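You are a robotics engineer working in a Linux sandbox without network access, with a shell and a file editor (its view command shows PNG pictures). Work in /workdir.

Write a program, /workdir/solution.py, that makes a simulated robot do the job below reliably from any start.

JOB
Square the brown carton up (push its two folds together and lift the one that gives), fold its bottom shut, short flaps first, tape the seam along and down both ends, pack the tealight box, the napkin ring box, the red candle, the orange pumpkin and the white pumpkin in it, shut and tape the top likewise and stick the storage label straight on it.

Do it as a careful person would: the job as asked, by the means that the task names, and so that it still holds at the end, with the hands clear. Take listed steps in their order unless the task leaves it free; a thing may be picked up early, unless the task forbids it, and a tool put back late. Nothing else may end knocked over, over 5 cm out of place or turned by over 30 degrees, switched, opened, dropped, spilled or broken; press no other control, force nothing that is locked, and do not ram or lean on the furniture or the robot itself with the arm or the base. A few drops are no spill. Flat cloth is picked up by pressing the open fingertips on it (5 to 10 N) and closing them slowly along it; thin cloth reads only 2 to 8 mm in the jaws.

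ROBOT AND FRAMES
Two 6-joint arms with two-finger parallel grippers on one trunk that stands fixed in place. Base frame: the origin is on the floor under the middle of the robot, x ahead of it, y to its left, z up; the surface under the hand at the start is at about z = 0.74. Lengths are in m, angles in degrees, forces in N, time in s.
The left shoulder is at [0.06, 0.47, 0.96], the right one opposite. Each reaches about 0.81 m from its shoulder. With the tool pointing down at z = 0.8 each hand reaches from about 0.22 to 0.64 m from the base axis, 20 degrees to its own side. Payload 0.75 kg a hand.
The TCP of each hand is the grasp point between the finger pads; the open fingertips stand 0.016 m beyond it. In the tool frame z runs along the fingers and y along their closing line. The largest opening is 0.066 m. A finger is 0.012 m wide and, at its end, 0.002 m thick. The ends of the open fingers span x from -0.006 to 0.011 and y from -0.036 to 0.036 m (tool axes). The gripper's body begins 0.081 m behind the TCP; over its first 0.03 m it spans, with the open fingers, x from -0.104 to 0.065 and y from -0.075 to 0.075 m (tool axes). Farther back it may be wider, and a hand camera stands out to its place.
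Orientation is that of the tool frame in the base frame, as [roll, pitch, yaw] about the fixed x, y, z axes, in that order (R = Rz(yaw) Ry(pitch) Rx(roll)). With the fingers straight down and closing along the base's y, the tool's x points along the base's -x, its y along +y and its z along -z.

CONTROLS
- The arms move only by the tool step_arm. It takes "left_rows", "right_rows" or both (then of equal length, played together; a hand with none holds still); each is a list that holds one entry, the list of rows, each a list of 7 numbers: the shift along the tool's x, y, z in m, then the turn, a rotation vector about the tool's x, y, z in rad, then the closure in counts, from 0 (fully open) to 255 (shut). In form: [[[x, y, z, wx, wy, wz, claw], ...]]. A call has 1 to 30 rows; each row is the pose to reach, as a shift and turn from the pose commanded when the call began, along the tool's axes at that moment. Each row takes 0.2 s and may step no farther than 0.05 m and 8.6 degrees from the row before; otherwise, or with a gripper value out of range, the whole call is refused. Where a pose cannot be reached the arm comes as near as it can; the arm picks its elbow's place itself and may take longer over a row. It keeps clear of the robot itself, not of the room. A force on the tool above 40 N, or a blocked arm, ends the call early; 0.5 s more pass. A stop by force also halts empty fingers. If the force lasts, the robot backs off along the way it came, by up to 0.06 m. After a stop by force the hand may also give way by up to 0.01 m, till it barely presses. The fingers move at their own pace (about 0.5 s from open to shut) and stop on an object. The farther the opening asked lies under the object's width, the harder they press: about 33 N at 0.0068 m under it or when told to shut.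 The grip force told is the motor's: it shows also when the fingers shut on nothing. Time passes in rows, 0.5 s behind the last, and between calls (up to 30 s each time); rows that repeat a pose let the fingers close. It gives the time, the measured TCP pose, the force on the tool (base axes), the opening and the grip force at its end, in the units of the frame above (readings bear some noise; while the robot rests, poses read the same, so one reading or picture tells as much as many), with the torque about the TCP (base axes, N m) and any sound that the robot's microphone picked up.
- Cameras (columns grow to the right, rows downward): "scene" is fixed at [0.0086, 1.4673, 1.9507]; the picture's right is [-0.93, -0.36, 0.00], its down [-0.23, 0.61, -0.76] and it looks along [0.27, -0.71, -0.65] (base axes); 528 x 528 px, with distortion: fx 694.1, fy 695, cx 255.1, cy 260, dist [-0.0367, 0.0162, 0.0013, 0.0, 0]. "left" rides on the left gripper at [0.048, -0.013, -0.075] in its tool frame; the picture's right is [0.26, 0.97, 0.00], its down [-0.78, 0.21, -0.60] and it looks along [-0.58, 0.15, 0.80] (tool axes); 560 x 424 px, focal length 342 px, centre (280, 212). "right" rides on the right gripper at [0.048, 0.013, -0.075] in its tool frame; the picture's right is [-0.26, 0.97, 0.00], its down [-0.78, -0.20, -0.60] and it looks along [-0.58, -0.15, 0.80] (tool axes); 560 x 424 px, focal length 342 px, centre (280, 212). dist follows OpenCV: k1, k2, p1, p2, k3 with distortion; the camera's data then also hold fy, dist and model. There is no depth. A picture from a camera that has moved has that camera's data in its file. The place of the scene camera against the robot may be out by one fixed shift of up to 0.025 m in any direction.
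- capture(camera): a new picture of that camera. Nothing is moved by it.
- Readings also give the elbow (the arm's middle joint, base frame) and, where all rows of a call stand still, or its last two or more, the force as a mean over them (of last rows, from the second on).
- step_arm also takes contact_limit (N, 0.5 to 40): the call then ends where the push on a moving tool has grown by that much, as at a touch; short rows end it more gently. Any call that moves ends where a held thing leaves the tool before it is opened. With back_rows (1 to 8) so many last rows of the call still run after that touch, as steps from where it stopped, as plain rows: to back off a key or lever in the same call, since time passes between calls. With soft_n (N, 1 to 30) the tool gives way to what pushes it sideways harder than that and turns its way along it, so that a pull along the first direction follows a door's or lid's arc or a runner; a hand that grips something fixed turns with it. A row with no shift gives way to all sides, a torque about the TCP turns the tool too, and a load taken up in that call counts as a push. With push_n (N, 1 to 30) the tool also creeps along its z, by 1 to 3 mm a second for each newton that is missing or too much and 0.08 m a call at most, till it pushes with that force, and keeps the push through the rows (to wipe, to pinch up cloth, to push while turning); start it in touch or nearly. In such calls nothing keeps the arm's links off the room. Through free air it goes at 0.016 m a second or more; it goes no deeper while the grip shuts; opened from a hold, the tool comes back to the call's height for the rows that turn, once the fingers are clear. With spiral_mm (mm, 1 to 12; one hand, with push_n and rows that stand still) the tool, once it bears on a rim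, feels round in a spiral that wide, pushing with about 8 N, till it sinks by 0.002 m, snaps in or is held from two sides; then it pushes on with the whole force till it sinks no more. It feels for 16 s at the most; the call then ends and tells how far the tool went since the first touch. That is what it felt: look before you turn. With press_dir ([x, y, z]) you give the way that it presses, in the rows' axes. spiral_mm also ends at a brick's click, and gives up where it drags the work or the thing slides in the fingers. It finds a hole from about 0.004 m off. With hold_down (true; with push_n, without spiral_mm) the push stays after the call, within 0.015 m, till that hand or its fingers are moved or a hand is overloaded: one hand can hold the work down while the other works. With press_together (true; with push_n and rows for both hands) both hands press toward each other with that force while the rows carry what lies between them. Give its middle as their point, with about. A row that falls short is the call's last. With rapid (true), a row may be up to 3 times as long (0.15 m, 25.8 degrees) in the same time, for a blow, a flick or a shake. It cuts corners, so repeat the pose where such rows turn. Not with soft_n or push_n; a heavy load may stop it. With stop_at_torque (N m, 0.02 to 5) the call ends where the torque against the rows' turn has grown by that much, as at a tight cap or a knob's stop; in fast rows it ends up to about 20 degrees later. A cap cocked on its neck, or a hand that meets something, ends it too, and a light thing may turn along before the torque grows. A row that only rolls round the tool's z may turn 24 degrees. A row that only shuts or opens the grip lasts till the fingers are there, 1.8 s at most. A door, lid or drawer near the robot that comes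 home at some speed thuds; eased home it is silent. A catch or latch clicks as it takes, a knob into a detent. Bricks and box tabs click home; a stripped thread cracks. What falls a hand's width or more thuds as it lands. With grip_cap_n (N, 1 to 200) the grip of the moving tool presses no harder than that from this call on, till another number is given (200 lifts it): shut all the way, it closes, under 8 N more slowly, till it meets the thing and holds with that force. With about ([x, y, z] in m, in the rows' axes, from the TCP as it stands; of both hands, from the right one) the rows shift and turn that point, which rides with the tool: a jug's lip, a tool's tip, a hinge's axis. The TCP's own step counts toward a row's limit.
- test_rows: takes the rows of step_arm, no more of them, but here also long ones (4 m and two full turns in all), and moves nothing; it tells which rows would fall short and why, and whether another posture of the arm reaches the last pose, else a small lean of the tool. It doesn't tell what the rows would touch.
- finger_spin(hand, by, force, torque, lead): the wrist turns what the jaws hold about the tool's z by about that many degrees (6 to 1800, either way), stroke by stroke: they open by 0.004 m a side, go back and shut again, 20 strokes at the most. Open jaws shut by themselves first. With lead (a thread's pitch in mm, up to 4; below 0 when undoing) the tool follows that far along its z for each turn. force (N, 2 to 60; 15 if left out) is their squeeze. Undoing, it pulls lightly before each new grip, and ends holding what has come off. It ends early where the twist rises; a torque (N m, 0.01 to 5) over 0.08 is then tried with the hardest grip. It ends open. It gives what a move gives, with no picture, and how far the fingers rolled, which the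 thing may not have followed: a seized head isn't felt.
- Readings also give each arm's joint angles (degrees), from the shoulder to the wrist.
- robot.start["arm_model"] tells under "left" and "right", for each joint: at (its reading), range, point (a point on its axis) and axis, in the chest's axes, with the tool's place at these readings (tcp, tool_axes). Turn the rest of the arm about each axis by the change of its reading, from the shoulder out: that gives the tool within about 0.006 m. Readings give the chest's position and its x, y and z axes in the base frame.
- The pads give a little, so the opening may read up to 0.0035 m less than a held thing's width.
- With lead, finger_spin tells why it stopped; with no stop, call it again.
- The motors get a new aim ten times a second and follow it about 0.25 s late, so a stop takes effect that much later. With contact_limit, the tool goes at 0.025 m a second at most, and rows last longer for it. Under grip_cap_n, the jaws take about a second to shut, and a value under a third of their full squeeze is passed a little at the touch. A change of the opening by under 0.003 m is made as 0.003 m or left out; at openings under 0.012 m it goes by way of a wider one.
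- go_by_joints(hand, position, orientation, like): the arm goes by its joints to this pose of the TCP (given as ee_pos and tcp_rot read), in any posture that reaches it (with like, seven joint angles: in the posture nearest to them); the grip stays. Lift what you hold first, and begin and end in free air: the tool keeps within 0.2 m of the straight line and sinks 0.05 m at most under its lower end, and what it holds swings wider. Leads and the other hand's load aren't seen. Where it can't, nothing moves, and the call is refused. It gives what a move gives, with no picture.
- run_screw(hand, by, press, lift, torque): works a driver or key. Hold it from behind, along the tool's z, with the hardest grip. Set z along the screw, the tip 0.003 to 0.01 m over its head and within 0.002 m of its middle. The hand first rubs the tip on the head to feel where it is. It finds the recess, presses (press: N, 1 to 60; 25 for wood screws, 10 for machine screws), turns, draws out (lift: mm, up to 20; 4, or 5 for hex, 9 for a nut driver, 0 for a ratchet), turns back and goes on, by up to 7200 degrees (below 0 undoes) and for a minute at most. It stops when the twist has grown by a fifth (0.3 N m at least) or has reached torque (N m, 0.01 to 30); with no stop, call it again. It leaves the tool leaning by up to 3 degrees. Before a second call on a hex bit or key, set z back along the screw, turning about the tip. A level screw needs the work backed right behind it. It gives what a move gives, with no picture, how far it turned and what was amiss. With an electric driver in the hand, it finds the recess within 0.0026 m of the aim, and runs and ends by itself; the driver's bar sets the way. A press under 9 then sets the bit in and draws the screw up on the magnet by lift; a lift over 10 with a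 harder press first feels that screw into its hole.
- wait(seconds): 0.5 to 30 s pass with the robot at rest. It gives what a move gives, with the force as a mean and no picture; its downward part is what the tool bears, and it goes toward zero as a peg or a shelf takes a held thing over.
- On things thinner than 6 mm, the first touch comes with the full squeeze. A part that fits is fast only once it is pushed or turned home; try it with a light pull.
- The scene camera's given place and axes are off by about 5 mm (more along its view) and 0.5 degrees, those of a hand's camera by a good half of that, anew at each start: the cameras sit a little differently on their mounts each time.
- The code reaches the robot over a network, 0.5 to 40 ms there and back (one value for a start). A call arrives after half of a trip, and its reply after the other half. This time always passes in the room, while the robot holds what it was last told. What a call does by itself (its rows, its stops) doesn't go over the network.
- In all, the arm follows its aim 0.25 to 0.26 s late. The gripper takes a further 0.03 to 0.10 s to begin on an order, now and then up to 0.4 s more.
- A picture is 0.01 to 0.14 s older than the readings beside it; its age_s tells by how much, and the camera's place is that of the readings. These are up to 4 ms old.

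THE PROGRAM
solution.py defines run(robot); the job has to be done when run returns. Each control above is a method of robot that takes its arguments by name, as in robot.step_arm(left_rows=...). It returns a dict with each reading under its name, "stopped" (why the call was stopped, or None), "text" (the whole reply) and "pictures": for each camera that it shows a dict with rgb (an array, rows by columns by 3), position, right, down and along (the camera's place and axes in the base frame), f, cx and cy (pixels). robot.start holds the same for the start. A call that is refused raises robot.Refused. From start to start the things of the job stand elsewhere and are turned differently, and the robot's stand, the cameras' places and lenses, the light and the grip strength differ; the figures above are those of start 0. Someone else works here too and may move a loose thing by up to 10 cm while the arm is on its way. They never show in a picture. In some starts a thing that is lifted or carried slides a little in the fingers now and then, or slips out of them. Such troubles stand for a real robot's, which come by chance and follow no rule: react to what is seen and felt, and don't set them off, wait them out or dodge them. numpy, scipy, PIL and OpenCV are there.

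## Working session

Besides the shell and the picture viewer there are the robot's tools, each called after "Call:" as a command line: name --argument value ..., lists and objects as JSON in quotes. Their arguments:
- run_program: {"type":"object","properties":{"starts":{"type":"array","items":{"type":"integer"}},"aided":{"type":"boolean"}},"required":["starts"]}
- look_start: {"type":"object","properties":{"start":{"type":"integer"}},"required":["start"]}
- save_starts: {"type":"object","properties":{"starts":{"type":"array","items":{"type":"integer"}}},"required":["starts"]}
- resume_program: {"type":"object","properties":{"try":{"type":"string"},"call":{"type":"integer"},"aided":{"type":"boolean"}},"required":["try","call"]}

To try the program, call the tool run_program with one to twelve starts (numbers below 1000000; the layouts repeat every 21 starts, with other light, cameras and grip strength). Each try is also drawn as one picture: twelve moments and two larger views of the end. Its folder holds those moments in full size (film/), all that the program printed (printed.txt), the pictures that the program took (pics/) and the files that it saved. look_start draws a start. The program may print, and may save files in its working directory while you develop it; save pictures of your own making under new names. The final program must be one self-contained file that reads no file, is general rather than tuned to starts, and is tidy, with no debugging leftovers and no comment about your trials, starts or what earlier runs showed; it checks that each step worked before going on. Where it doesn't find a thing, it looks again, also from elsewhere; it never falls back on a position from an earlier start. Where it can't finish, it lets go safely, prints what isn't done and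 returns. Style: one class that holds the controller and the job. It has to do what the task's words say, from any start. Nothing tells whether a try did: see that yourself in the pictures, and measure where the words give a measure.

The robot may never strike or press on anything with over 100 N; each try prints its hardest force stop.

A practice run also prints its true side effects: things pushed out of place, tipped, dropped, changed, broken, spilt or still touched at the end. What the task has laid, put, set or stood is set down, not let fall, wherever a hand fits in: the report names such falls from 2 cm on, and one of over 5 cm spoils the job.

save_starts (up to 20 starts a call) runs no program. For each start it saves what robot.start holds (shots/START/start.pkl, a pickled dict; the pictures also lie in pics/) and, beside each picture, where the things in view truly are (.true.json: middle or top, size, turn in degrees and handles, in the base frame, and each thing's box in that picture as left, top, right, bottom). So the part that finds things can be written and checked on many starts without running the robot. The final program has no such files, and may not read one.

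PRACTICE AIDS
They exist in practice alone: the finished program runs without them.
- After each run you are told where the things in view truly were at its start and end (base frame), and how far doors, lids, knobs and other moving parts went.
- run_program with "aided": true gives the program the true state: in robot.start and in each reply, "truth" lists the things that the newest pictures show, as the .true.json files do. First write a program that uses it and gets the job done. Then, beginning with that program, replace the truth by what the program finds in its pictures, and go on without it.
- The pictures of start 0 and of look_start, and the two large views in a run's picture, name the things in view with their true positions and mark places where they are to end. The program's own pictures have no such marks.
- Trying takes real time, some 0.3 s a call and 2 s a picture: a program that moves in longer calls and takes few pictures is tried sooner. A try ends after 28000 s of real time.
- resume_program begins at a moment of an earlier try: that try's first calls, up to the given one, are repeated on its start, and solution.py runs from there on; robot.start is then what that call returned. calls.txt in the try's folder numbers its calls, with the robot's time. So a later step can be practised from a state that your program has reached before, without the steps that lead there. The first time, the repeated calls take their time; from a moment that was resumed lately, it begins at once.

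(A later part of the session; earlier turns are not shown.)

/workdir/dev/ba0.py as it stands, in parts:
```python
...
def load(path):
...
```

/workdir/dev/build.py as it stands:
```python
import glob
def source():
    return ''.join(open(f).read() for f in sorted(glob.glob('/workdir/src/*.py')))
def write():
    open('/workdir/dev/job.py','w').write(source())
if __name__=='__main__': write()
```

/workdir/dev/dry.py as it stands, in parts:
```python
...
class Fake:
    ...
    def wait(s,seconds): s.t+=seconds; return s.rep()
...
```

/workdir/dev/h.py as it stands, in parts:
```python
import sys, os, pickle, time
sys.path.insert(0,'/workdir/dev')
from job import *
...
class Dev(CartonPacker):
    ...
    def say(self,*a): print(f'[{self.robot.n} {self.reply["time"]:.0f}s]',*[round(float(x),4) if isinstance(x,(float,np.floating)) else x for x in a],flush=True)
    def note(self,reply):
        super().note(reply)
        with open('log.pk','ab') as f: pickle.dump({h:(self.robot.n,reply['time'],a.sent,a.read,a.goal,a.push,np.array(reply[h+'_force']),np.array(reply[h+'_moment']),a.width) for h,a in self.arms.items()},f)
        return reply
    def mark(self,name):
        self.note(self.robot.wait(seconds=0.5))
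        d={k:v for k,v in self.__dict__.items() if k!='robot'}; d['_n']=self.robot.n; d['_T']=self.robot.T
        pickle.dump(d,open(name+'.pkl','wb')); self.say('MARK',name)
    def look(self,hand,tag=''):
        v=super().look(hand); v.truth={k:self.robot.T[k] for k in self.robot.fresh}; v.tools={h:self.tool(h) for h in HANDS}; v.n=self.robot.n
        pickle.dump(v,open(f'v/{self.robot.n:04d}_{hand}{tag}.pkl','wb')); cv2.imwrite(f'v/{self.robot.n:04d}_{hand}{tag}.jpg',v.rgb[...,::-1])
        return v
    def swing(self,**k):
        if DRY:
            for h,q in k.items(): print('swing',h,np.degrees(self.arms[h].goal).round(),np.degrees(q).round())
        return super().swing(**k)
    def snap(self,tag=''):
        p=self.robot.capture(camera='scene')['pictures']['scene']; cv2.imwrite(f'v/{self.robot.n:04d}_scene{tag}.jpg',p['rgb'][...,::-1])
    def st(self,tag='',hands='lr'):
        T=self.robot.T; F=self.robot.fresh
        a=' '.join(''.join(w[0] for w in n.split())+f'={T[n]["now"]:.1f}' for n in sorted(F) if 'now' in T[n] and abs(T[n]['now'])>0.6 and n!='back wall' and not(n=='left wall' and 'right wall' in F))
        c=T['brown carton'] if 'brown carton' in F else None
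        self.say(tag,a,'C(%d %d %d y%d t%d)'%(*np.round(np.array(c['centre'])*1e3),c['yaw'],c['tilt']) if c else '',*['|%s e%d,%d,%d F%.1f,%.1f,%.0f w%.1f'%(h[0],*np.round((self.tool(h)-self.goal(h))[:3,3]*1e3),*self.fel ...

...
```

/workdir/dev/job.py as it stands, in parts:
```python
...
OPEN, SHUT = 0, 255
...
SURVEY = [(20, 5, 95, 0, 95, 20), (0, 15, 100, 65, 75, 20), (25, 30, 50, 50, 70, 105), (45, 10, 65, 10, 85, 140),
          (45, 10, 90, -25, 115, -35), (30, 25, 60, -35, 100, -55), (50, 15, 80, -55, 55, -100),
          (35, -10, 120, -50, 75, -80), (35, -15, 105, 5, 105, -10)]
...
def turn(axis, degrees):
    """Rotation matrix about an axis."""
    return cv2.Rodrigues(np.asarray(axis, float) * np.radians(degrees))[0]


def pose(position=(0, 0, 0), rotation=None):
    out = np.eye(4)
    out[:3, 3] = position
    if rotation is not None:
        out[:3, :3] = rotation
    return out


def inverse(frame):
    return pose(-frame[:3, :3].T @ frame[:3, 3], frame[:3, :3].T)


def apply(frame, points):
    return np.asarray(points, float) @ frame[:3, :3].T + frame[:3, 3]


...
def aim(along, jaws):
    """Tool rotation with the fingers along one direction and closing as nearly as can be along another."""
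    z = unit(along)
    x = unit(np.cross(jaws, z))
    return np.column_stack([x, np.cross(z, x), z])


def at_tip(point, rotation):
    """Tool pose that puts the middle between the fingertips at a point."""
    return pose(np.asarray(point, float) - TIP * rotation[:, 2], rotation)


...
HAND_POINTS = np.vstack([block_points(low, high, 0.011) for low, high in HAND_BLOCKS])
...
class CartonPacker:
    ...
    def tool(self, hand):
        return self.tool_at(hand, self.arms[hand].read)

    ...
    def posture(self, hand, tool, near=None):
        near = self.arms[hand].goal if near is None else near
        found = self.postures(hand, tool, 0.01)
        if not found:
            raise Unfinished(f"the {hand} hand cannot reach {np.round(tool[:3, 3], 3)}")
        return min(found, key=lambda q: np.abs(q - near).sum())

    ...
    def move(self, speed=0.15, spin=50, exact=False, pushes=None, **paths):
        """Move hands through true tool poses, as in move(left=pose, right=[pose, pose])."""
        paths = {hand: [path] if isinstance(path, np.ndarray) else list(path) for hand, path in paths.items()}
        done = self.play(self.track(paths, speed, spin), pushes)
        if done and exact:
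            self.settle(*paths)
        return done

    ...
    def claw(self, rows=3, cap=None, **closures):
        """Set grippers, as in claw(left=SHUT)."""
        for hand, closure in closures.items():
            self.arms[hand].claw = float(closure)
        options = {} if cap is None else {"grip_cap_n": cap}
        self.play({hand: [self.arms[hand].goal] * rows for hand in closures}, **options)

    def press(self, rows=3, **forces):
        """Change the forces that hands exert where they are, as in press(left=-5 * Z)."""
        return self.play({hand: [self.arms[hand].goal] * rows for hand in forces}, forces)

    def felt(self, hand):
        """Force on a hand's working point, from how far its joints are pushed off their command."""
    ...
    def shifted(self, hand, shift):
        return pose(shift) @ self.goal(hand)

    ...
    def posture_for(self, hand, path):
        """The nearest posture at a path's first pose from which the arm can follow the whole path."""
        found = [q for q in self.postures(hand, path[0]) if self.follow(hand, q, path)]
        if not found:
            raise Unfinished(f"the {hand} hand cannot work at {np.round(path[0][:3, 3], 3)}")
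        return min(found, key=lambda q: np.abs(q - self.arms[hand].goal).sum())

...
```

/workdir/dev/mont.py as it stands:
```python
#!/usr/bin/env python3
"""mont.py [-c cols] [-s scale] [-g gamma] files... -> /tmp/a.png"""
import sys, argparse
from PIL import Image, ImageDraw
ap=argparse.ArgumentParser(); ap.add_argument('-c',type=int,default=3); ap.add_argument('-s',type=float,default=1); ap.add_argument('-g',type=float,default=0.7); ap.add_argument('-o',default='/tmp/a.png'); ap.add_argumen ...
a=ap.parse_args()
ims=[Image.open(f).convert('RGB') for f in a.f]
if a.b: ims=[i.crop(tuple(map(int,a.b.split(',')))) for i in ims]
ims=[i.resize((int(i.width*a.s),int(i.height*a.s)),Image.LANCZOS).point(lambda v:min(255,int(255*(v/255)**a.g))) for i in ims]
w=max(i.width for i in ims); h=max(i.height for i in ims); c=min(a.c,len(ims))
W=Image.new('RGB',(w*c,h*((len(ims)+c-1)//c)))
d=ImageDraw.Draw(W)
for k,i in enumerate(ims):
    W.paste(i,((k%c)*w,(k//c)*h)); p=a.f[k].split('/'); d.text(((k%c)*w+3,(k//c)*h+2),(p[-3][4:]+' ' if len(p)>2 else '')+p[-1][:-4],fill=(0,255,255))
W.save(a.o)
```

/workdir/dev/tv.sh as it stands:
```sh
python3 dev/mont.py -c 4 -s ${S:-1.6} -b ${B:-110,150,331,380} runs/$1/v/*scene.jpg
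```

Call:
resume_program --try "030_start5" --call 177 --aided true

```text
start 5: the program ran to its end; ended at 277 s after 32 calls; force stops 0; side effects: tape gun is still touched; picture: runs/034_start5/film.png
truly, at the start (base frame, m): brown carton middle [0.45, -0.015, 0.742], turned -90.0 degrees; tealight box middle [0.5, 0.196, 0.758], turned 86.0 degrees; brown carton inside top [0.4, -0.015, 0.828], turned -90.0 degrees; napkin ring box middle [0.525, 0.389, 0.76], turned -142.0 degrees; red candle middle [0.638, 0.074, 0.761], turned 150.0 degrees; orange pumpkin middle [0.412, 0.186, 0.762], turned -51.0 degrees; white pumpkin middle [0.377, 0.388, 0.762], turned 151.0 degrees; storage label middle [0.675, -0.44, 0.815], turned -90.0 degrees; brown carton back bottom flap middle [0.351, -0.185, 0.752], turned to 0.0 degrees (shut 90.0, open 0.0); brown carton front bottom flap middle [0.351, -0.015, 0.742], turned to 0.0 degrees (shut 90.0, open 0.0); brown carton right bottom flap middle [0.355, -0.22, 0.745], turned to -0.0 degrees (shut 90.0, open 0.0); brown carton left bottom flap middle [0.355, 0.02, 0.749], turned to 0.0 degrees (shut 90.0, open 0.0); brown carton back wall middle [0.45, -0.185, 0.752], turned to 178.0 degrees (shut 90.0, open 0.0); brown carton left wall middle [0.45, 0.02, 0.749], turned to 2.0 degrees (shut 90.0, open 0.0); brown carton right wall middle [0.45, -0.22, 0.745], turned to 2.0 degrees (shut 90.0, open 0.0); brown carton back top flap middle [0.549, -0.185, 0.752], turned to 0.0 degrees (shut 90.0, open 0.0)
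truly, at the end (base frame, m): brown carton middle [0.353, -0.034, 0.881], turned -87.0 degrees; brown carton inside top [0.44, -0.028, 0.931], turned -87.0 degrees; napkin ring box middle [0.525, 0.389, 0.76], turned -142.0 degrees; red candle middle [0.638, 0.074, 0.761], turned 150.0 degrees; white pumpkin middle [0.377, 0.388, 0.762], turned 151.0 degrees; storage label middle [0.675, -0.44, 0.815], turned -90.0 degrees; red tape gun middle [0.444, -0.181, 1.148], turned 5.0 degrees; brown carton left bottom flap middle [0.434, 0.048, 0.933], turned to 90.0 degrees (shut 90.0, open 0.0); brown carton front bottom flap middle [0.397, -0.031, 0.937], turned to 90.3 degrees (shut 90.0, open 0.0); brown carton back bottom flap middle [0.484, -0.03, 0.937], turned to 90.3 degrees (shut 90.0, open 0.0); brown carton right bottom flap middle [0.446, -0.109, 0.933], turned to 90.0 degrees (shut 90.0, open 0.0); brown carton back wall middle [0.527, -0.028, 0.881], turned to 91.6 degrees (shut 90.0, open 0.0); brown carton right wall middle [0.448, -0.152, 0.881], turned to 88.4 degrees (shut 90.0, open 0.0); brown carton front top flap middle [0.355, -0.033, 0.783], turned to 1.9 degrees (shut 90.0, open 0.0); brown carton back top flap middle [0.528, -0.027, 0.783], turned to -0.7 degrees (shut 90.0, open 0.0); brown carton right top flap middle [0.447, -0.152, 0.787], turned to -0.0 degrees (shut 90.0, open 0.0)
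truly, parts that move: brown carton back bottom flap turns from 90 (shut) to 0 (open) degrees: 0 at the start, 0 to 90.3 on the way, 90.3 at the end; brown carton front bottom flap turns from 90 (shut) to 0 (open) degrees: 0 at the start, 0 to 90.3 on the way, 90.3 at the end; brown carton right bottom flap turns from 90 (shut) to 0 (open) degrees: -0 at the start, -0 to 90.1 on the way, 90 at the end; brown carton left bottom flap turns from 90 (shut) to 0 (open) degrees: 0 at the start, 0 to 90 on the way, 90 at the end; brown carton back wall turns from 90 (shut) to 0 (open) degrees: 178 at the start, 91.6 to 178 on the way, 91.6 at the end; brown carton left wall turns from 90 (shut) to 0 (open) degrees: 2 at the start, 2 to 2 on the way, 2 at the end; brown carton right wall turns from 90 (shut) to 0 (open) degrees: 2 at the start, 2 to 88.4 on the way, 88.4 at the end; brown carton back top flap turns from 90 (shut) to 0 (open) degrees: 0 at the start, -2.5 to 0 on the way, -0.7 at the end
] (-0.16, 0.08, -10, (0, 0)) roller [  -6. -164.   79.] lag -0.8 [ 3.3  1.7 -3. ] 0.0217 [89.9, 90.3]
[179 247s] (-0.11, 0.09, -65, (0, 0)) roller [  -8. -115.   85.] lag -0.7 [-0.5 -0.6 -0.9] 0.0217 [89.9, 90.3]
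[180 248s] (-0.11, 0.075, -65, (0, 0)) roller [  -7. -117.   67.] lag -1.4 [ 5.3  4.5 -2.1] 0.0217 [89.9, 90.3]
[181 249s] (-0.11, 0.072, -65, (0, -3)) roller [  -7. -115.   70.] lag -0.0 [-1.8 -1.9  3.5] 0.0217 [90.2, 90.3]
[182] !! step_arm None ['heard: rip']
[182 250s] (-0.11, 0.072, -65, (0, -6)) roller [ -10. -114.   67.] lag 1.5 [-2.2 -2.2  6.1] 0.0221 [90.2, 90.3]
[185 250s] (-0.11, 0.072, -65, (0, -9)) roller [ -15. -112.   70.] lag 6.6 [-7.9 -7.4  8.6] 0.0231 [90.2, 90.3]
[186 252s] (-0.11, 0.1, -65, (0, 0)) roller [  -6. -115.   94.] lag 0.2 [ 4.8  4.2 -1.8] 0.0217 [90.2, 90.3]
[188 260s] (-0.03, 0.09, 10, (0, 0)) roller [ -7. -29.  91.] lag -0.2 [ 1.1  0.9 -2.3] 0.0217 [90.3, 90.3]
[189 262s] (-0.03, 0.073, 10, (0, 0)) roller [ -6. -30.  74.] lag 0.2 [ 0.7  0.5 -1.4] 0.0217 [90.3, 90.3]
[190 262s] (-0.03, 0.07, 10, (0, -2)) roller [ -7. -31.  69.] lag -0.3 [ 0.  -0.1 -0.6] 0.0217 [90.3, 90.3]
[191] !! step_arm None ['heard: snap, rip']
[191 263s] (-0.03, 0.07, 10, (0, -4)) roller [ -6. -31.  69.] lag -0.3 [0.5 0.3 2.8] 0.0217 [90.3, 90.3]
[192 264s] (-0.03, 0.07, 10, (0, -6)) roller [ -6. -30.  69.] lag -0.1 [0.3 0.1 4.8] 0.0217 [90.3, 90.3]
[193] !! step_arm None ['heard: rip']
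[193 265s] (-0.05, 0.07, 10, (0, -6)) roller [ -9. -42.  69.] lag -0.2 [0.5 1.2 3.2] 0.0217 [90.3, 90.3]
[194] !! step_arm None ['heard: rip']
[196 266s] (-0.07, 0.07, 10, (0, -6)) roller [-10. -62.  69.] lag -0.2 [-0.   0.8  2.9] 0.0217 [90.3, 90.3]
[197] !! step_arm None ['heard: rip']
[197 267s] (-0.05, 0.07, 10, (0, -6)) roller [ -4. -53.  69.] lag -0.1 [1.1 0.1 4.6] 0.0217 [90.3, 90.3]
[198] !! step_arm None ['heard: rip']
[198 268s] (-0.02, 0.07, 10, (0, -6)) roller [ -4. -24.  69.] lag -0.1 [1.3 0.3 4.9] 0.0217 [90.3, 90.3]
[199 269s] (-0.02, 0.07, 10, (0, -15)) roller [ -3. -24.  69.] lag -0.3 [ 0.9  0.  13.9] 0.0217 [90.3, 90.3]
[200 270s] (-0.05, 0.07, 10, (0, -15)) roller [-12. -32.  69.] lag 0.4 [ 1.4  2.5 10. ] 0.0217 [90.3, 90.3]
[201 272s] (-0.05, 0.09, 10, (0, 0)) roller [ -6. -49.  83.] lag -0.0 [ 1.   0.9 -2.1] 0.0218 [90.3, 90.3]
[204 274s] (-0.1, 0.13, 0, (0, 0)) roller [  -7. -101.  124.] lag -0.1 [-0.3 -0.1  0.3] 0.0217 [90.3, 90.3]
[209 277s] (-0.1, 0.13, 0, (0, 0)) roller [  -6. -100.  124.] lag -0.1 [-0.1 -0.   0.2] 0.0217 [90.3, 90.3]
```

```bash
cd /workdir && head -4 runs/034_start5/printed.txt; sh dev/tv.sh 034_start5
```

```text
resumed 177 241.7 241.7
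[178 243s] (-0.16, 0.08, -10, (0, 0)) roller [  -6. -164.   79.] lag -0.8 [ 3.3  1.7 -3. ] 0.0217 [89.9, 90.3]
[179 247s] (-0.11, 0.09, -65, (0, 0)) roller [  -8. -115.   85.] lag -0.7 [-0.5 -0.6 -0.9] 0.0217 [89.9, 90.3]
[180 248s] (-0.11, 0.075, -65, (0, 0)) roller [  -7. -117.   67.] lag -1.4 [ 5.3  4.5 -2.1] 0.0217 [89.9, 90.3]
```

View /tmp/a.png

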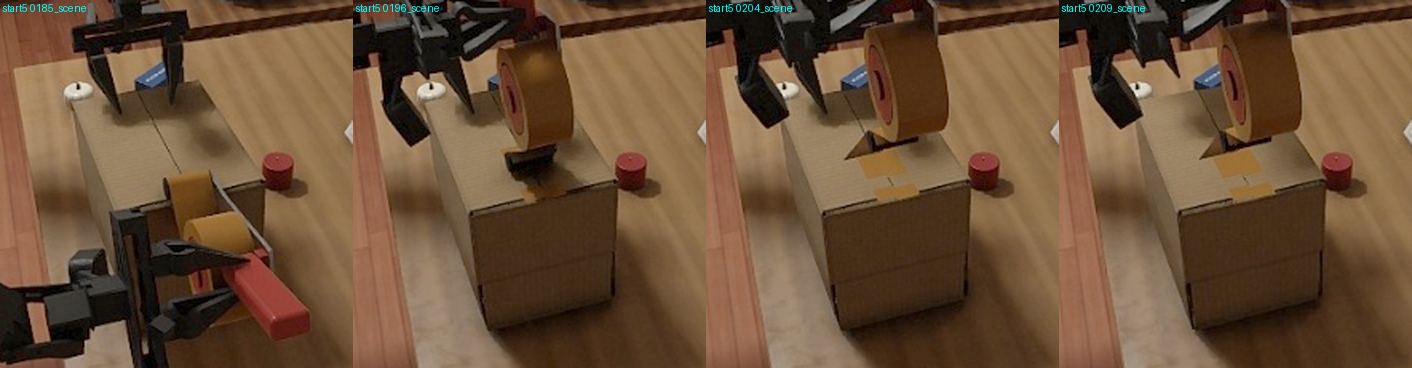

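```bash
cd /workdir
ls shots/5 shots/5/pics; python3 - <<'EOF'
import json,glob,pickle,numpy as np,cv2,sys
sys.path.insert(0,'/workdir/dev')
from h import *
tiles=[]
for s in range(20):
    T={}
    for f in glob.glob(f'shots/{s}/pics/*.true.json'):
        d=json.load(open(f)); d=d['things'] if isinstance(d,dict) else d
        for t in d: T[t['name']]=t
    k=lambda n:('%4d,%4d,%4d'%(*np.round(np.array(T[n].get('centre',T[n].get('middle'))[:2])*1e3),T[n].get('yaw',0))) if n in T else ' '*14
    print('%2d'%s,'|'.join(k(n) for n in ('brown carton','red tape gun','storage label','tealight box','napkin ring box')),'|','|'.join(k(n)[:9] for n in ('red candle','orange pumpkin','white pumpkin')))
    p=pickle.load(open(f'shots/{s}/start.pkl','rb'))['pictures']['scene']
    xs,ys=np.meshgrid(np.arange(1.0,0.0,-.004),np.arange(.75,-.75,-.004),indexing='ij'); P=np.stack([xs,ys,0*xs+.74],-1)-p['position']
    u=P@p['right']/(P@p['along'])*p['f']+p['cx']; v=P@p['down']/(P@p['along'])*p['f']+p['cy']
    im=cv2.remap(np.asarray(p['rgb'],np.uint8),u.astype('f4'),v.astype('f4'),1); im=(255*(im/255)**.7).astype('u1')
    for x in (.2,.3,.4): im[int((1-x)/.004),::6]=(0,255,255)
    cv2.putText(im,str(s),(3,15),0,.5,(0,255,0)); tiles.append(im)
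cv2.imwrite('/tmp/a.png',np.vstack([np.hstack(tiles[i:i+5]) for i in range(0,20,5)])[...,::-1])
EOF
```

```text
shots/5:
pics
start.pkl

shots/5/pics:
000_left.json
000_left.png
000_left.true.json
000_right.json
000_right.png
000_right.true.json
000_scene.json
000_scene.png
000_scene.true.json
 0  428, 234, -93|              | 709,-255,-104| 667, 209, 122| 525, 462, 131 |  642, 418| 350, 408| 342, 518
 1  450,  85, -90|              | 675,-340, -90| 555, 480,-160| 460, 360,  80 |  641, 157| 371, 466| 514, 253
 2  500, -15, -90|              | 725,-440, -90| 458, 287,  24| 707, 177, -99 |  455, 159| 454, 380| 367, 191
 3  466,  -1, -89|              | 777,-422, -63| 663, 127,  75| 313, 280, -95 |  636, 271| 439, 178| 523, 253
 4  326,  64, -86|              | 646,-390, -91| 476, 435, 132| 307, 352,  16 |  655, 123| 438, 310| 571, 200
 5  450, -15, -90|              | 675,-440, -90| 500, 196,  86| 525, 389,-142 |  638,  74| 412, 186| 377, 388
 6  419,  28, -88|              | 675,-340, -90| 494, 504,-179| 692, 147, -78 |  472, 336| 325, 465| 338, 261
 7  500, -38, -82|              | 689,-444,-126| 554, 301,-136| 495, 424, 149 |  499, 146| 358, 210| 374, 292
 8  499, -54, -92|              | 682,-480, -76| 321, 159,-178| 411, 260, -88 |  460, 365| 515, 259| 437, 158
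 9  483,  13,-107|              | 669,-451,-117| 650, 206,-112| 550, 242,  53 |  406, 246| 355, 376| 320, 218
10  403,   0, -77|              | 710,-353, -64| 553, 243,-178| 443, 307, -58 |  569, 336| 606, 121| 291, 288
11  408,   2, -84|              | 658,-342, -89| 656, 138,  88| 544, 237,  60 |  441, 315| 374, 185| 324, 282
12  382, -47, -89|              | 692,-413, -81| 538, 394,-141| 443, 178,  45 |  516, 282| 676, 152| 359, 427
13  391, 140, -94|              | 649,-373,-125| 391, 502, -53| 628, 128, 115 |  603, 229| 509, 358| 293, 501
14  402,  58, -82|              | 667,-313,-110| 469, 409,-164| 606, 210,  94 |  720, 197| 444, 285| 631, 329
15  450,  85, -90|              | 675,-340, -90| 649, 204, -11| 511, 484, -28 |  639, 375| 489, 307| 638, 295
16               |              | 665,-176, -82| 561, -16,-138| 564, 511, 162 |  630, 305| 373, 469| 544, 411
17  414,  62, -96|              | 668,-324, -88| 466, 255, 103| 370, 392, -96 |  509, 500| 675, 176| 611, 390
18  398, -46,-104|              | 667,-372, -96| 357, 177,  37| 453, 341, -84 |  476, 240| 558, 248| 376, 355
19  424,  69, -87|              | 674,-357,-110| 639, 381, 123| 513, 346,  27 |  371, 531| 372, 278| 349, 398
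```

View /tmp/a.png

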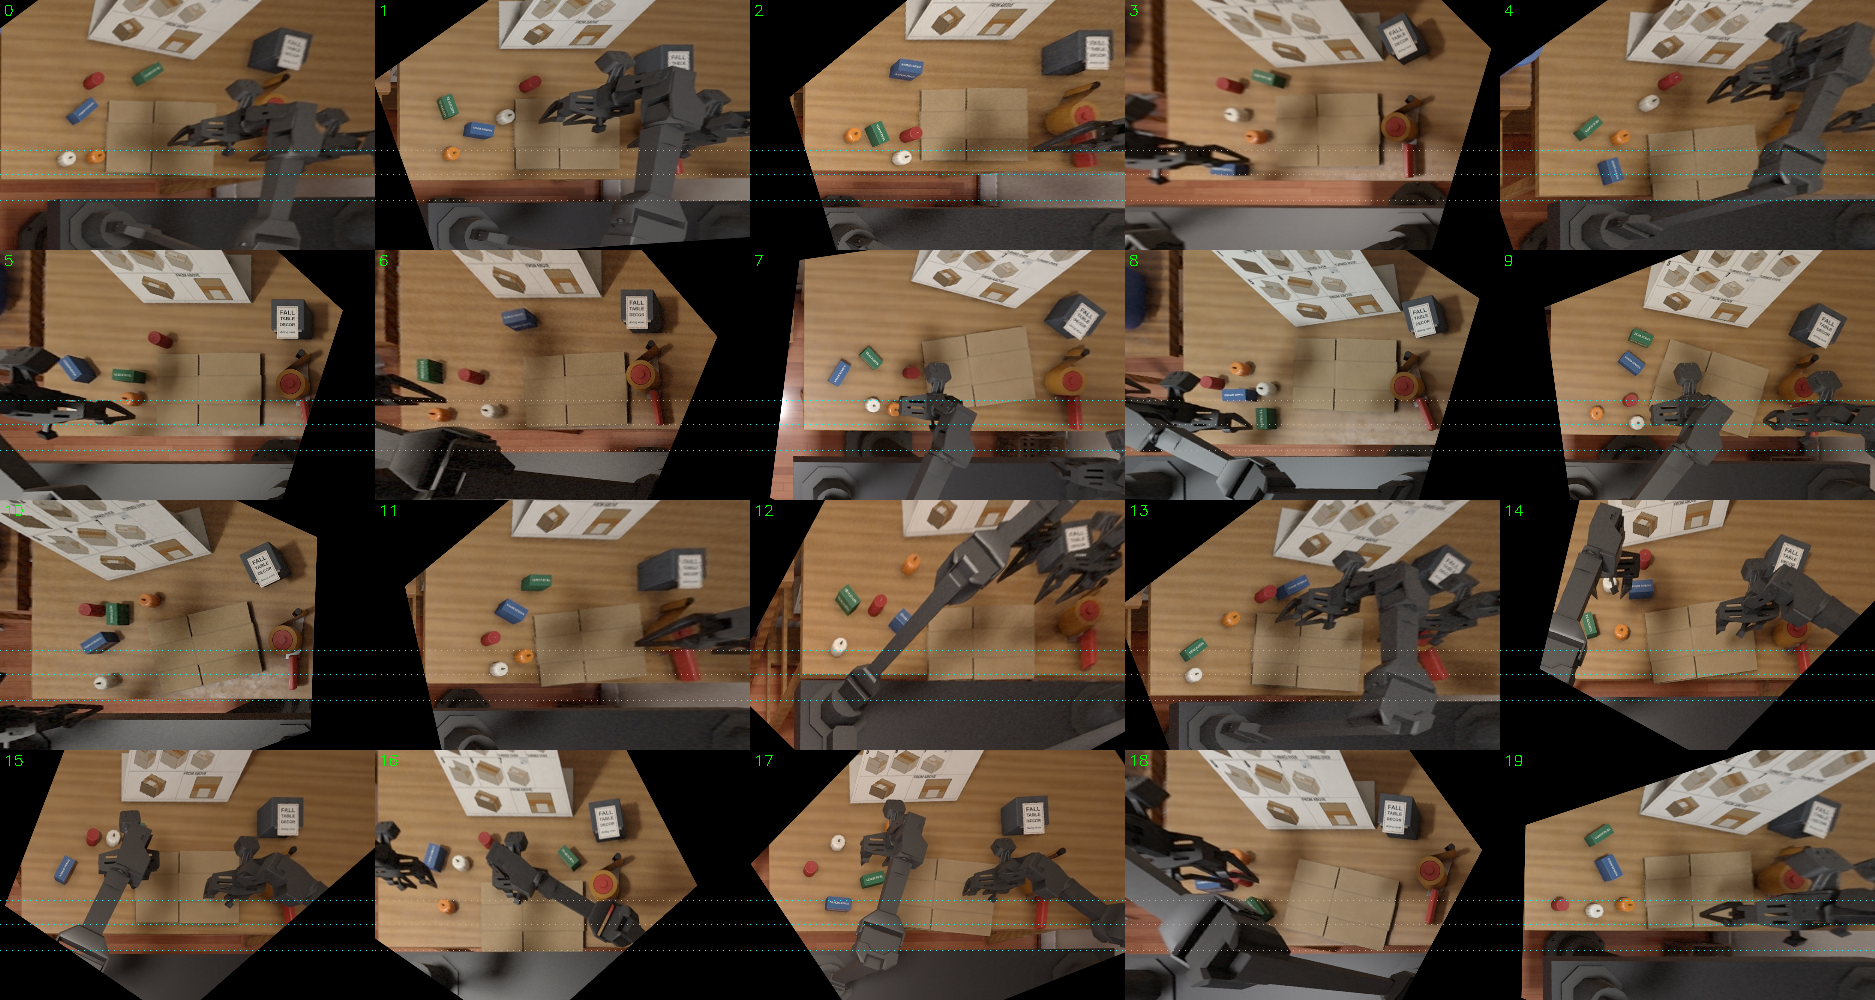

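```bash
cd /workdir
cat > solution.py <<'EOF'
import sys; sys.path.insert(0,'/workdir/dev')
from h import *
def run(robot):
    J=Dev(robot,'005_start5/cal')
    print(J.robot.T['storage label'],J.robot.T['label feeder'])
    def cam(h,eye,at,down): return pose(eye,aim(np.array(at)-eye,down))@inverse(J.arms[h].mount)
    J.swing(right=J.posture('right',cam('right',[0.6,-0.12,1.0],[0.82,-0.08,0.83],-Z),np.radians(SURVEY[0]))); J.note(J.robot.wait(seconds=.5)); J.look('right')
    for eye in ([0.56,-0.44,0.95],[0.53,-0.38,0.84],[0.63,-0.3,0.84]):
        J.swing(right=J.posture('right',cam('right',eye,[0.65,-0.44,0.815],-Z if eye[2]>.9 else Z))); J.note(J.robot.wait(seconds=.5)); J.look('right'); print(J.tool('right')[:3,2:].T, apply(J.tool('right'),HAND_POINTS)[:,2].min())
EOF
python3 dev/dry.py -v 2>&1 | tail -14
```

```text
swing right [  5.  29. 116.   5. -35. 160.] [ 15.  35.  98. -71.  31.  82.]
[[ 0.6051 -0.3044 -0.7356]
 [ 0.6072 -0.4203  0.8177]] 0.8214311949962436

Traceback (most recent call last):
  File "/workdir/dev/dry.py", line 32, in <module>
    with contextlib.redirect_stdout(out): runpy.run_path('/workdir/solution.py')['run'](R)
                                          ~~~~~~~~~~~~~~~~~~~~~~~~~~~~~~~~~~~~~~~~~~~~~^^^
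  File "/workdir/solution.py", line 9, in run
    J.swing(right=J.posture('right',cam('right',eye,[0.65,-0.44,0.815],-Z if eye[2]>.9 else Z))); J.note(J.robot.wait(seconds=.5)); J.look('right'); print(J.tool('right')[:3,2:].T, apply(J.tool('right'),HAND_POINTS)[:,2].min())
                  ~~~~~~~~~^^^^^^^^^^^^^^^^^^^^^^^^^^^^^^^^^^^^^^^^^^^^^^^^^^^^^^^^^^^^^^^^^^^^
  File "/workdir/dev/job.py", line 299, in posture
    raise Unfinished(f"the {hand} hand cannot reach {np.round(tool[:3, 3], 3)}")
job.Unfinished: the right hand cannot reach [ 0.641 -0.387  0.819]
```

```bash
cd /workdir && cat > solution.py <<'EOF'
import sys; sys.path.insert(0,'/workdir/dev')
from h import *
def run(robot):
    J=Dev(robot,'005_start5/cal')
    print(J.robot.T['storage label'],J.robot.T['label feeder'])
    def cam(h,eye,at,down): return pose(eye,aim(np.array(at)-eye,down))@inverse(J.arms[h].mount)
    def lab(tag):
        J.look('right'); J.snap(); t=J.robot.T['storage label']; J.say(tag,t['centre'],t['yaw'],t['tilt'],t['size'],J.felt('right').round(1),J.arms['right'].width)
    J.swing(right=J.posture('right',cam('right',[0.62,-0.12,1.0],[0.82,-0.08,0.85],Z),np.radians(SURVEY[0]))); J.note(J.robot.wait(seconds=.5)); J.look('right')
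    R=turn(Y,35)@aim(X,Z)
    def at(p,back=0): return at_tip(np.array(p)-back*R[:,2],R)
    P=[0.632,-0.436,0.811]
    J.arms['right'].claw=170
    J.swing(right=J.posture('right',at(P,0.1),np.radians(SURVEY[0]))); lab('far')
    J.move(right=[at([0.59,-0.436,0.825]),at([0.605,-0.436,0.815])],exact=True,speed=0.06); J.move(right=at(P),exact=True,speed=0.03); lab('in')
    J.claw(right=SHUT); lab('shut')
    J.move(right=at([0.62,-0.436,0.83]),speed=0.03); lab('pull')
    J.move(right=at([0.58,-0.436,0.92]),speed=0.05); lab('up')
    J.mark('label')
EOF
python3 dev/dry.py -v 2>&1 | grep -v '^\['| tail -14
```

```text
resumed 39 48.0 0.0
{'name': 'storage label', 'centre': [0.675, -0.44, 0.815], 'size': [0.076, 0.114, 0.0], 'yaw': -90.0, 'tilt': 0, 'foot_top_z': [0.814, 0.816]} {'name': 'label feeder', 'centre': [0.701, -0.44, 0.777], 'size': [0.12, 0.118, 0.075], 'yaw': -90.0, 'tilt': 0, 'foot_top_z': [0.74, 0.815]}

Traceback (most recent call last):
  File "/workdir/dev/dry.py", line 32, in <module>
    with contextlib.redirect_stdout(out): runpy.run_path('/workdir/solution.py')['run'](R)
                                          ~~~~~~~~~~~~~~~~~~~~~~~~~~~~~~~~~~~~~~~~~~~~~^^^
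  File "/workdir/solution.py", line 9, in run
    J.swing(right=J.posture('right',cam('right',[0.62,-0.12,1.0],[0.82,-0.08,0.85],Z),np.radians(SURVEY[0]))); J.note(J.robot.wait(seconds=.5)); J.look('right')
                  ~~~~~~~~~^^^^^^^^^^^^^^^^^^^^^^^^^^^^^^^^^^^^^^^^^^^^^^^^^^^^^^^^^^^^^^^^^^^^^^^^^^^^^^^^^
  File "/workdir/dev/job.py", line 299, in posture
    raise Unfinished(f"the {hand} hand cannot reach {np.round(tool[:3, 3], 3)}")
job.Unfinished: the right hand cannot reach [ 0.688 -0.108  0.942]
```

```bash
cd /workdir && sed -i 's/\[0.62,-0.12,1.0\]/[0.62,-0.17,0.95]/' solution.py; python3 dev/dry.py -v 2>&1 | grep -v '^\['| tail -7
```

```text
                                          ~~~~~~~~~~~~~~~~~~~~~~~~~~~~~~~~~~~~~~~~~~~~~^^^
  File "/workdir/solution.py", line 9, in run
    J.swing(right=J.posture('right',cam('right',[0.62,-0.17,0.95],[0.82,-0.08,0.85],Z),np.radians(SURVEY[0]))); J.note(J.robot.wait(seconds=.5)); J.look('right')
                  ~~~~~~~~~^^^^^^^^^^^^^^^^^^^^^^^^^^^^^^^^^^^^^^^^^^^^^^^^^^^^^^^^^^^^^^^^^^^^^^^^^^^^^^^^^^
  File "/workdir/dev/job.py", line 299, in posture
    raise Unfinished(f"the {hand} hand cannot reach {np.round(tool[:3, 3], 3)}")
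job.Unfinished: the right hand cannot reach [ 0.693 -0.139  0.907]
```

```bash
cd /workdir && sed -i 's/\[0.62,-0.17,0.95\],\[0.82,-0.08,0.85\],Z/[0.63,-0.12,0.97],[0.82,-0.08,0.82],-Z/' solution.py; python3 dev/dry.py -v 2>&1 | grep -v '^\['| tail -7
```

```text
dry ok 20
resumed 39 48.0 0.0
{'name': 'storage label', 'centre': [0.675, -0.44, 0.815], 'size': [0.076, 0.114, 0.0], 'yaw': -90.0, 'tilt': 0, 'foot_top_z': [0.814, 0.816]} {'name': 'label feeder', 'centre': [0.701, -0.44, 0.777], 'size': [0.12, 0.118, 0.075], 'yaw': -90.0, 'tilt': 0, 'foot_top_z': [0.74, 0.815]}
swing right [  0.  15. 100.  65.  75.  20.] [  36.   59.   58. -138.   37.  -54.]
swing right [  36.   59.   58. -138.   37.  -54.] [  7.  16. 128.  13. -18.  78.]
```

Call:
resume_program --try "005_start5" --call 39 --aided true

```text
start 5: the program ran to its end; ended at 71 s after 21 calls; force stops 0; side effects: decor label is still touched; picture: runs/035_start5/film.png
truly, at the start (base frame, m): brown carton middle [0.45, -0.015, 0.742], turned -90.0 degrees; tealight box middle [0.5, 0.196, 0.758], turned 86.0 degrees; brown carton inside top [0.4, -0.015, 0.828], turned -90.0 degrees; napkin ring box middle [0.525, 0.389, 0.76], turned -142.0 degrees; red candle middle [0.638, 0.074, 0.761], turned 150.0 degrees; orange pumpkin middle [0.412, 0.186, 0.762], turned -51.0 degrees; white pumpkin middle [0.377, 0.388, 0.762], turned 151.0 degrees; storage label middle [0.675, -0.44, 0.815], turned -90.0 degrees; brown carton back bottom flap middle [0.351, -0.185, 0.752], turned to 0.0 degrees (shut 90.0, open 0.0); brown carton front bottom flap middle [0.351, -0.015, 0.742], turned to 0.0 degrees (shut 90.0, open 0.0); brown carton right bottom flap middle [0.355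, -0.22, 0.745], turned to -0.0 degrees (shut 90.0, open 0.0); brown carton left bottom flap middle [0.355, 0.02, 0.749], turned to 0.0 degrees (shut 90.0, open 0.0); brown carton back wall middle [0.45, -0.185, 0.752], turned to 178.0 degrees (shut 90.0, open 0.0); brown carton left wall middle [0.45, 0.02, 0.749], turned to 2.0 degrees (shut 90.0, open 0.0); brown carton right wall middle [0.45, -0.22, 0.745], turned to 2.0 degrees (shut 90.0, open 0.0); brown carton back top flap middle [0.549, -0.185, 0.752], turned to 0.0 degrees (shut 90.0, open 0.0)
truly, at the end (base frame, m): brown carton middle [0.45, -0.015, 0.742], turned -90.0 degrees; tealight box middle [0.5, 0.196, 0.758], turned 86.0 degrees; brown carton inside top [0.4, -0.015, 0.828], turned -90.0 degrees; napkin ring box middle [0.525, 0.389, 0.76], turned -142.0 degrees; red candle middle [0.638, 0.074, 0.761], turned 150.0 degrees; orange pumpkin middle [0.412, 0.186, 0.762], turned -51.0 degrees; white pumpkin middle [0.377, 0.388, 0.762], turned 151.0 degrees; storage label middle [0.608, -0.437, 0.886], turned -90.0 degrees; red tape gun middle [0.429, -0.456, 0.769], turned 10.0 degrees; label feeder middle [0.701, -0.44, 0.777], turned -90.0 degrees; brown carton right wall middle [0.45, -0.22, 0.745], turned to 2.0 degrees (shut 90.0, open 0.0); brown carton back top flap middle [0.549, -0.185, 0.752], turned to 0.0 degrees (shut 90.0, open 0.0); brown carton back wall middle [0.45, -0.185, 0.752], turned to 178.0 degrees (shut 90.0, open 0.0); brown carton right bottom flap middle [0.355, -0.22, 0.745], turned to -0.0 degrees (shut 90.0, open 0.0); brown carton back bottom flap middle [0.351, -0.185, 0.752], turned to 0.0 degrees (shut 90.0, open 0.0)
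truly, parts that move: brown carton back bottom flap turns from 90 (shut) to 0 (open) degrees: 0 at the start, 0 to 0 on the way, 0 at the end; brown carton front bottom flap turns from 90 (shut) to 0 (open) degrees: 0 at the start, 0 to 0 on the way, 0 at the end; brown carton right bottom flap turns from 90 (shut) to 0 (open) degrees: -0 at the start, -0 to -0 on the way, -0 at the end; brown carton left bottom flap turns from 90 (shut) to 0 (open) degrees: 0 at the start, 0 to 0 on the way, 0 at the end; brown carton back wall turns from 90 (shut) to 0 (open) degrees: 178 at the start, 178 to 178 on the way, 178 at the end; brown carton left wall turns from 90 (shut) to 0 (open) degrees: 2 at the start, 2 to 2 on the way, 2 at the end; brown carton right wall turns from 90 (shut) to 0 (open) degrees: 2 at the start, 2 to 2 on the way, 2 at the end; brown carton back top flap turns from 90 (shut) to 0 (open) degrees: 0 at the start, 0 to 0 on the way, 0 at the end
resumed 39 48.0 48.0
{'name': 'storage label', 'centre': [0.675, -0.44, 0.815], 'size': [0.076, 0.114, 0.0], 'yaw': -90.0, 'tilt': 0, 'foot_top_z': [0.814, 0.816]} {'name': 'label feeder', 'centre': [0.701, -0.44, 0.777], 'size': [0.12, 0.118, 0.075], 'yaw': -90.0, 'tilt': 0, 'foot_top_z': [0.74, 0.815]}
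[45 60s] far [0.675, -0.44, 0.815] -90.0 0 [0.076, 0.114, 0.0] [ 13.7   1.4 -12.4] 0.0224
[50 64s] in [0.675, -0.44, 0.815] -90.0 0 [0.076, 0.114, 0.0] [0.3 0.1 1.2] 0.0224
[53 66s] shut [0.675, -0.44, 0.816] -90.0 0 [0.076, 0.114, 0.0] [-6.4 -0.4  6. ] 0.0064
[56 67s] pull [0.659, -0.439, 0.825] -90.0 19 [0.076, 0.114, 0.0] [ 6.2  0.3 -3.7] 0.0001
[59 70s] up [0.608, -0.438, 0.886] -90.0 47 [0.076, 0.114, 0.0] [ 7.4  0.5 -3.8] 0.0001
[60 71s] MARK label
```

```bash
cd /workdir && python3 dev/mont.py -c 3 -o /tmp/a1.png runs/035_start5/v/*right.jpg; python3 dev/mont.py -c 5 -s 1.5 -b 290,300,514,528 -o /tmp/a2.png runs/035_start5/v/*scene.jpg; python3 -c "
from PIL import Image
a,b=Image.open('/tmp/a1.png'),Image.open('/tmp/a2.png'); w=Image.new('RGB',(a.width,a.height+b.height)); w.paste(a); w.paste(b,(0,a.height)); w.save('/tmp/a.png')"
```

```text
(no output)
```

View /tmp/a.png

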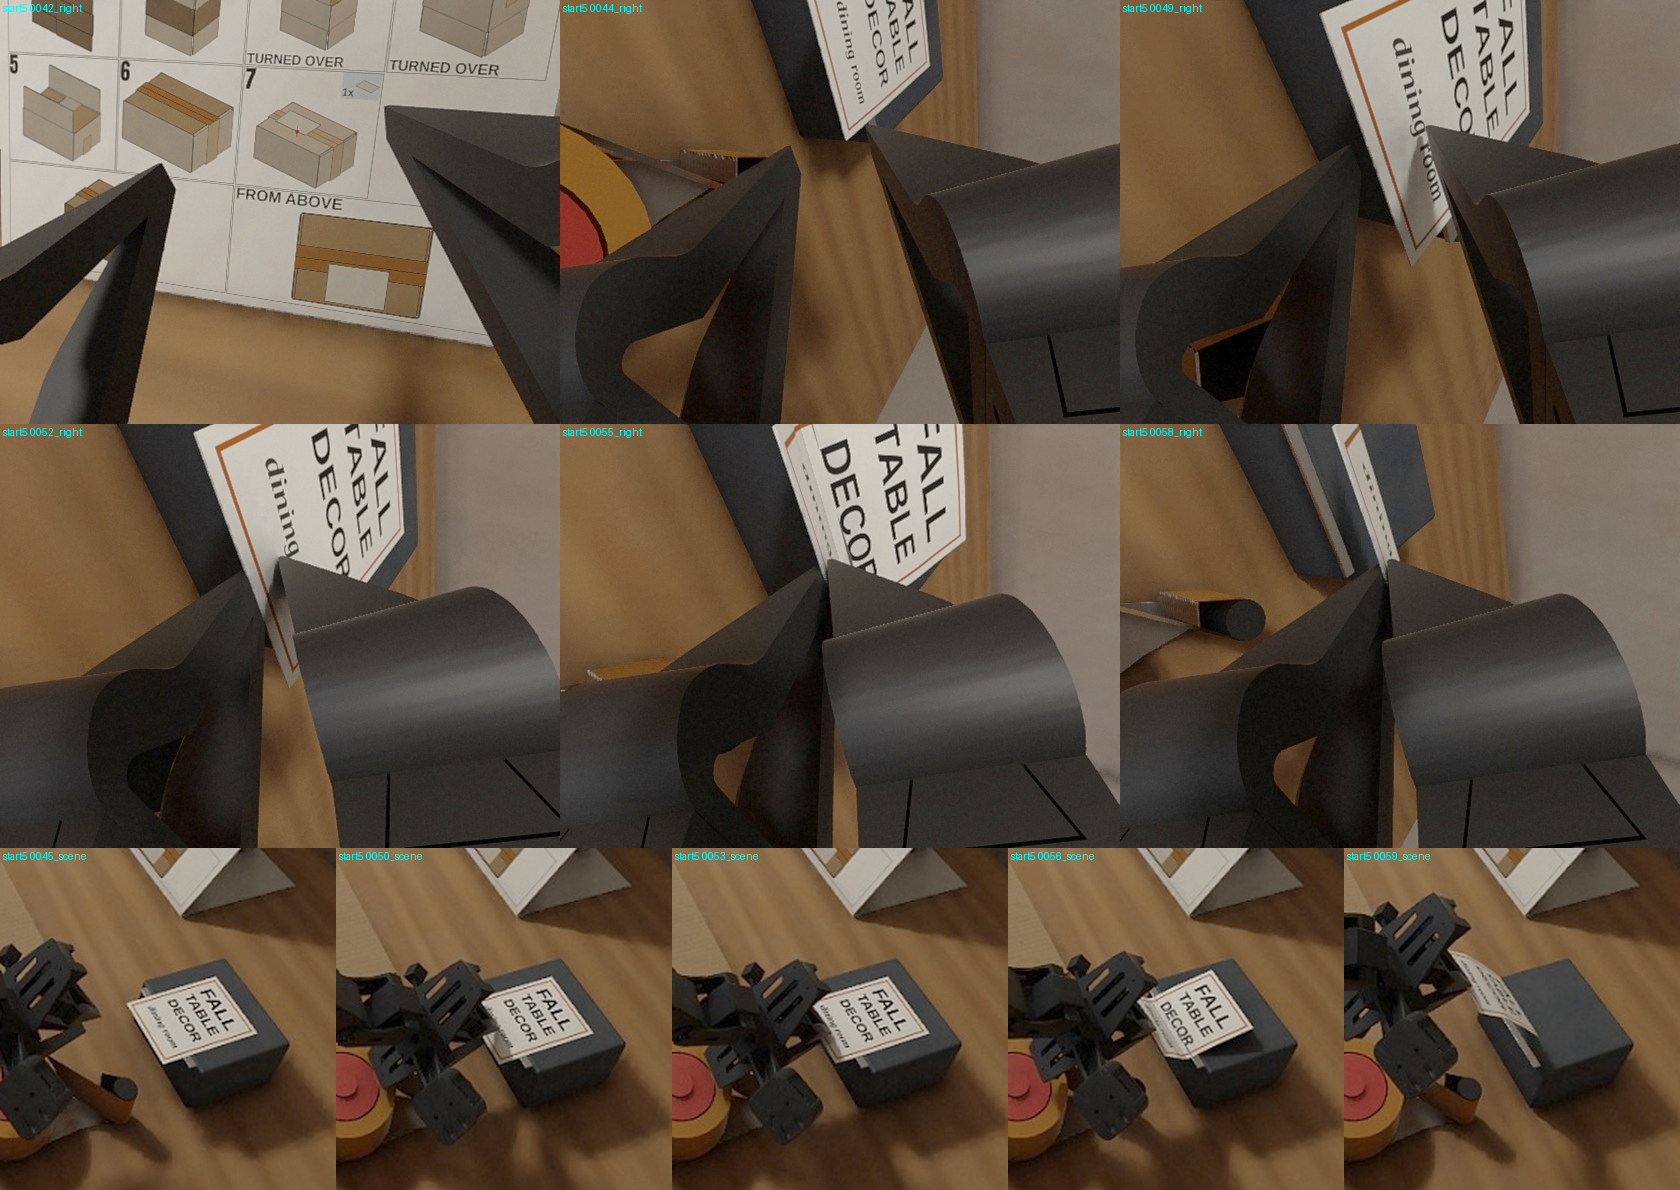

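```bash
cd /workdir
cat > solution.py <<'EOF'
import sys; sys.path.insert(0,'/workdir/dev')
from h import *
def run(robot):
    J=Dev(robot,'035_start5/label')
    def lab(tag):
        J.snap(); t=J.robot.T['storage label']; J.say(tag,t['centre'],t['yaw'],t['tilt'],t['foot_top_z'],J.felt('right').round(1),J.arms['right'].width)
    def at(y,z,p): return at_tip([0.548,y,0.754+z],turn(Z,90)@turn(Y,p)@aim(X,Z))
    def lf(y,z,x=0.548): return at_tip([x,y,0.754+z],turn(Z,35)@turn(X,-50)@aim(-Z,X))
    J.move(right=J.shifted('right',[-0.03,0,0.05]))
    J.swing(right=J.posture_for('right',[at(-0.21,0.15,20),at(-0.21,0.01,47)])); lab('over')
    J.move(right=at(-0.21,0.07,20),speed=0.05); lab('low')
    J.move(right=at(-0.213,0.05,25),speed=0.03); lab('touch')
    J.move(right=at(-0.218,0.025,38),speed=0.03); lab('more')
    J.move(right=at(-0.22,0.01,47),speed=0.03); lab('down')
    J.claw(right=190); lab('open')
    J.move(right=at(-0.25,0.025,47),speed=0.03); lab('out')
    J.move(right=at(-0.25,0.06,60)); J.claw(right=SHUT)
    for y in (-0.175,-0.14,-0.21):
        J.move(right=at(y,0.04,60)); J.move(right=at(y,0.002,60),speed=0.04); J.press(right=-10*Z); J.move(right=at(y,0.04,60),pushes={'right':0*Z}); lab(y)
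    J.move(right=at(-0.175,0.002,60),speed=0.04); J.press(right=-3*Z); J.move(right=J.shifted('right',0.02*X),speed=0.03); J.move(right=at(-.25,0.1,60),pushes={'right':0*Z}); lab('drag'); J.st()
EOF
python3 dev/dry.py -v 2>&1 | grep -v '^\['| tail -7
```

```text
dry ok 35
resumed 60 70.9 0.0
swing right [  7.   1. 122. 104.  -4. -15.] [  7.  41.  82.  73.  75. -32.]
```

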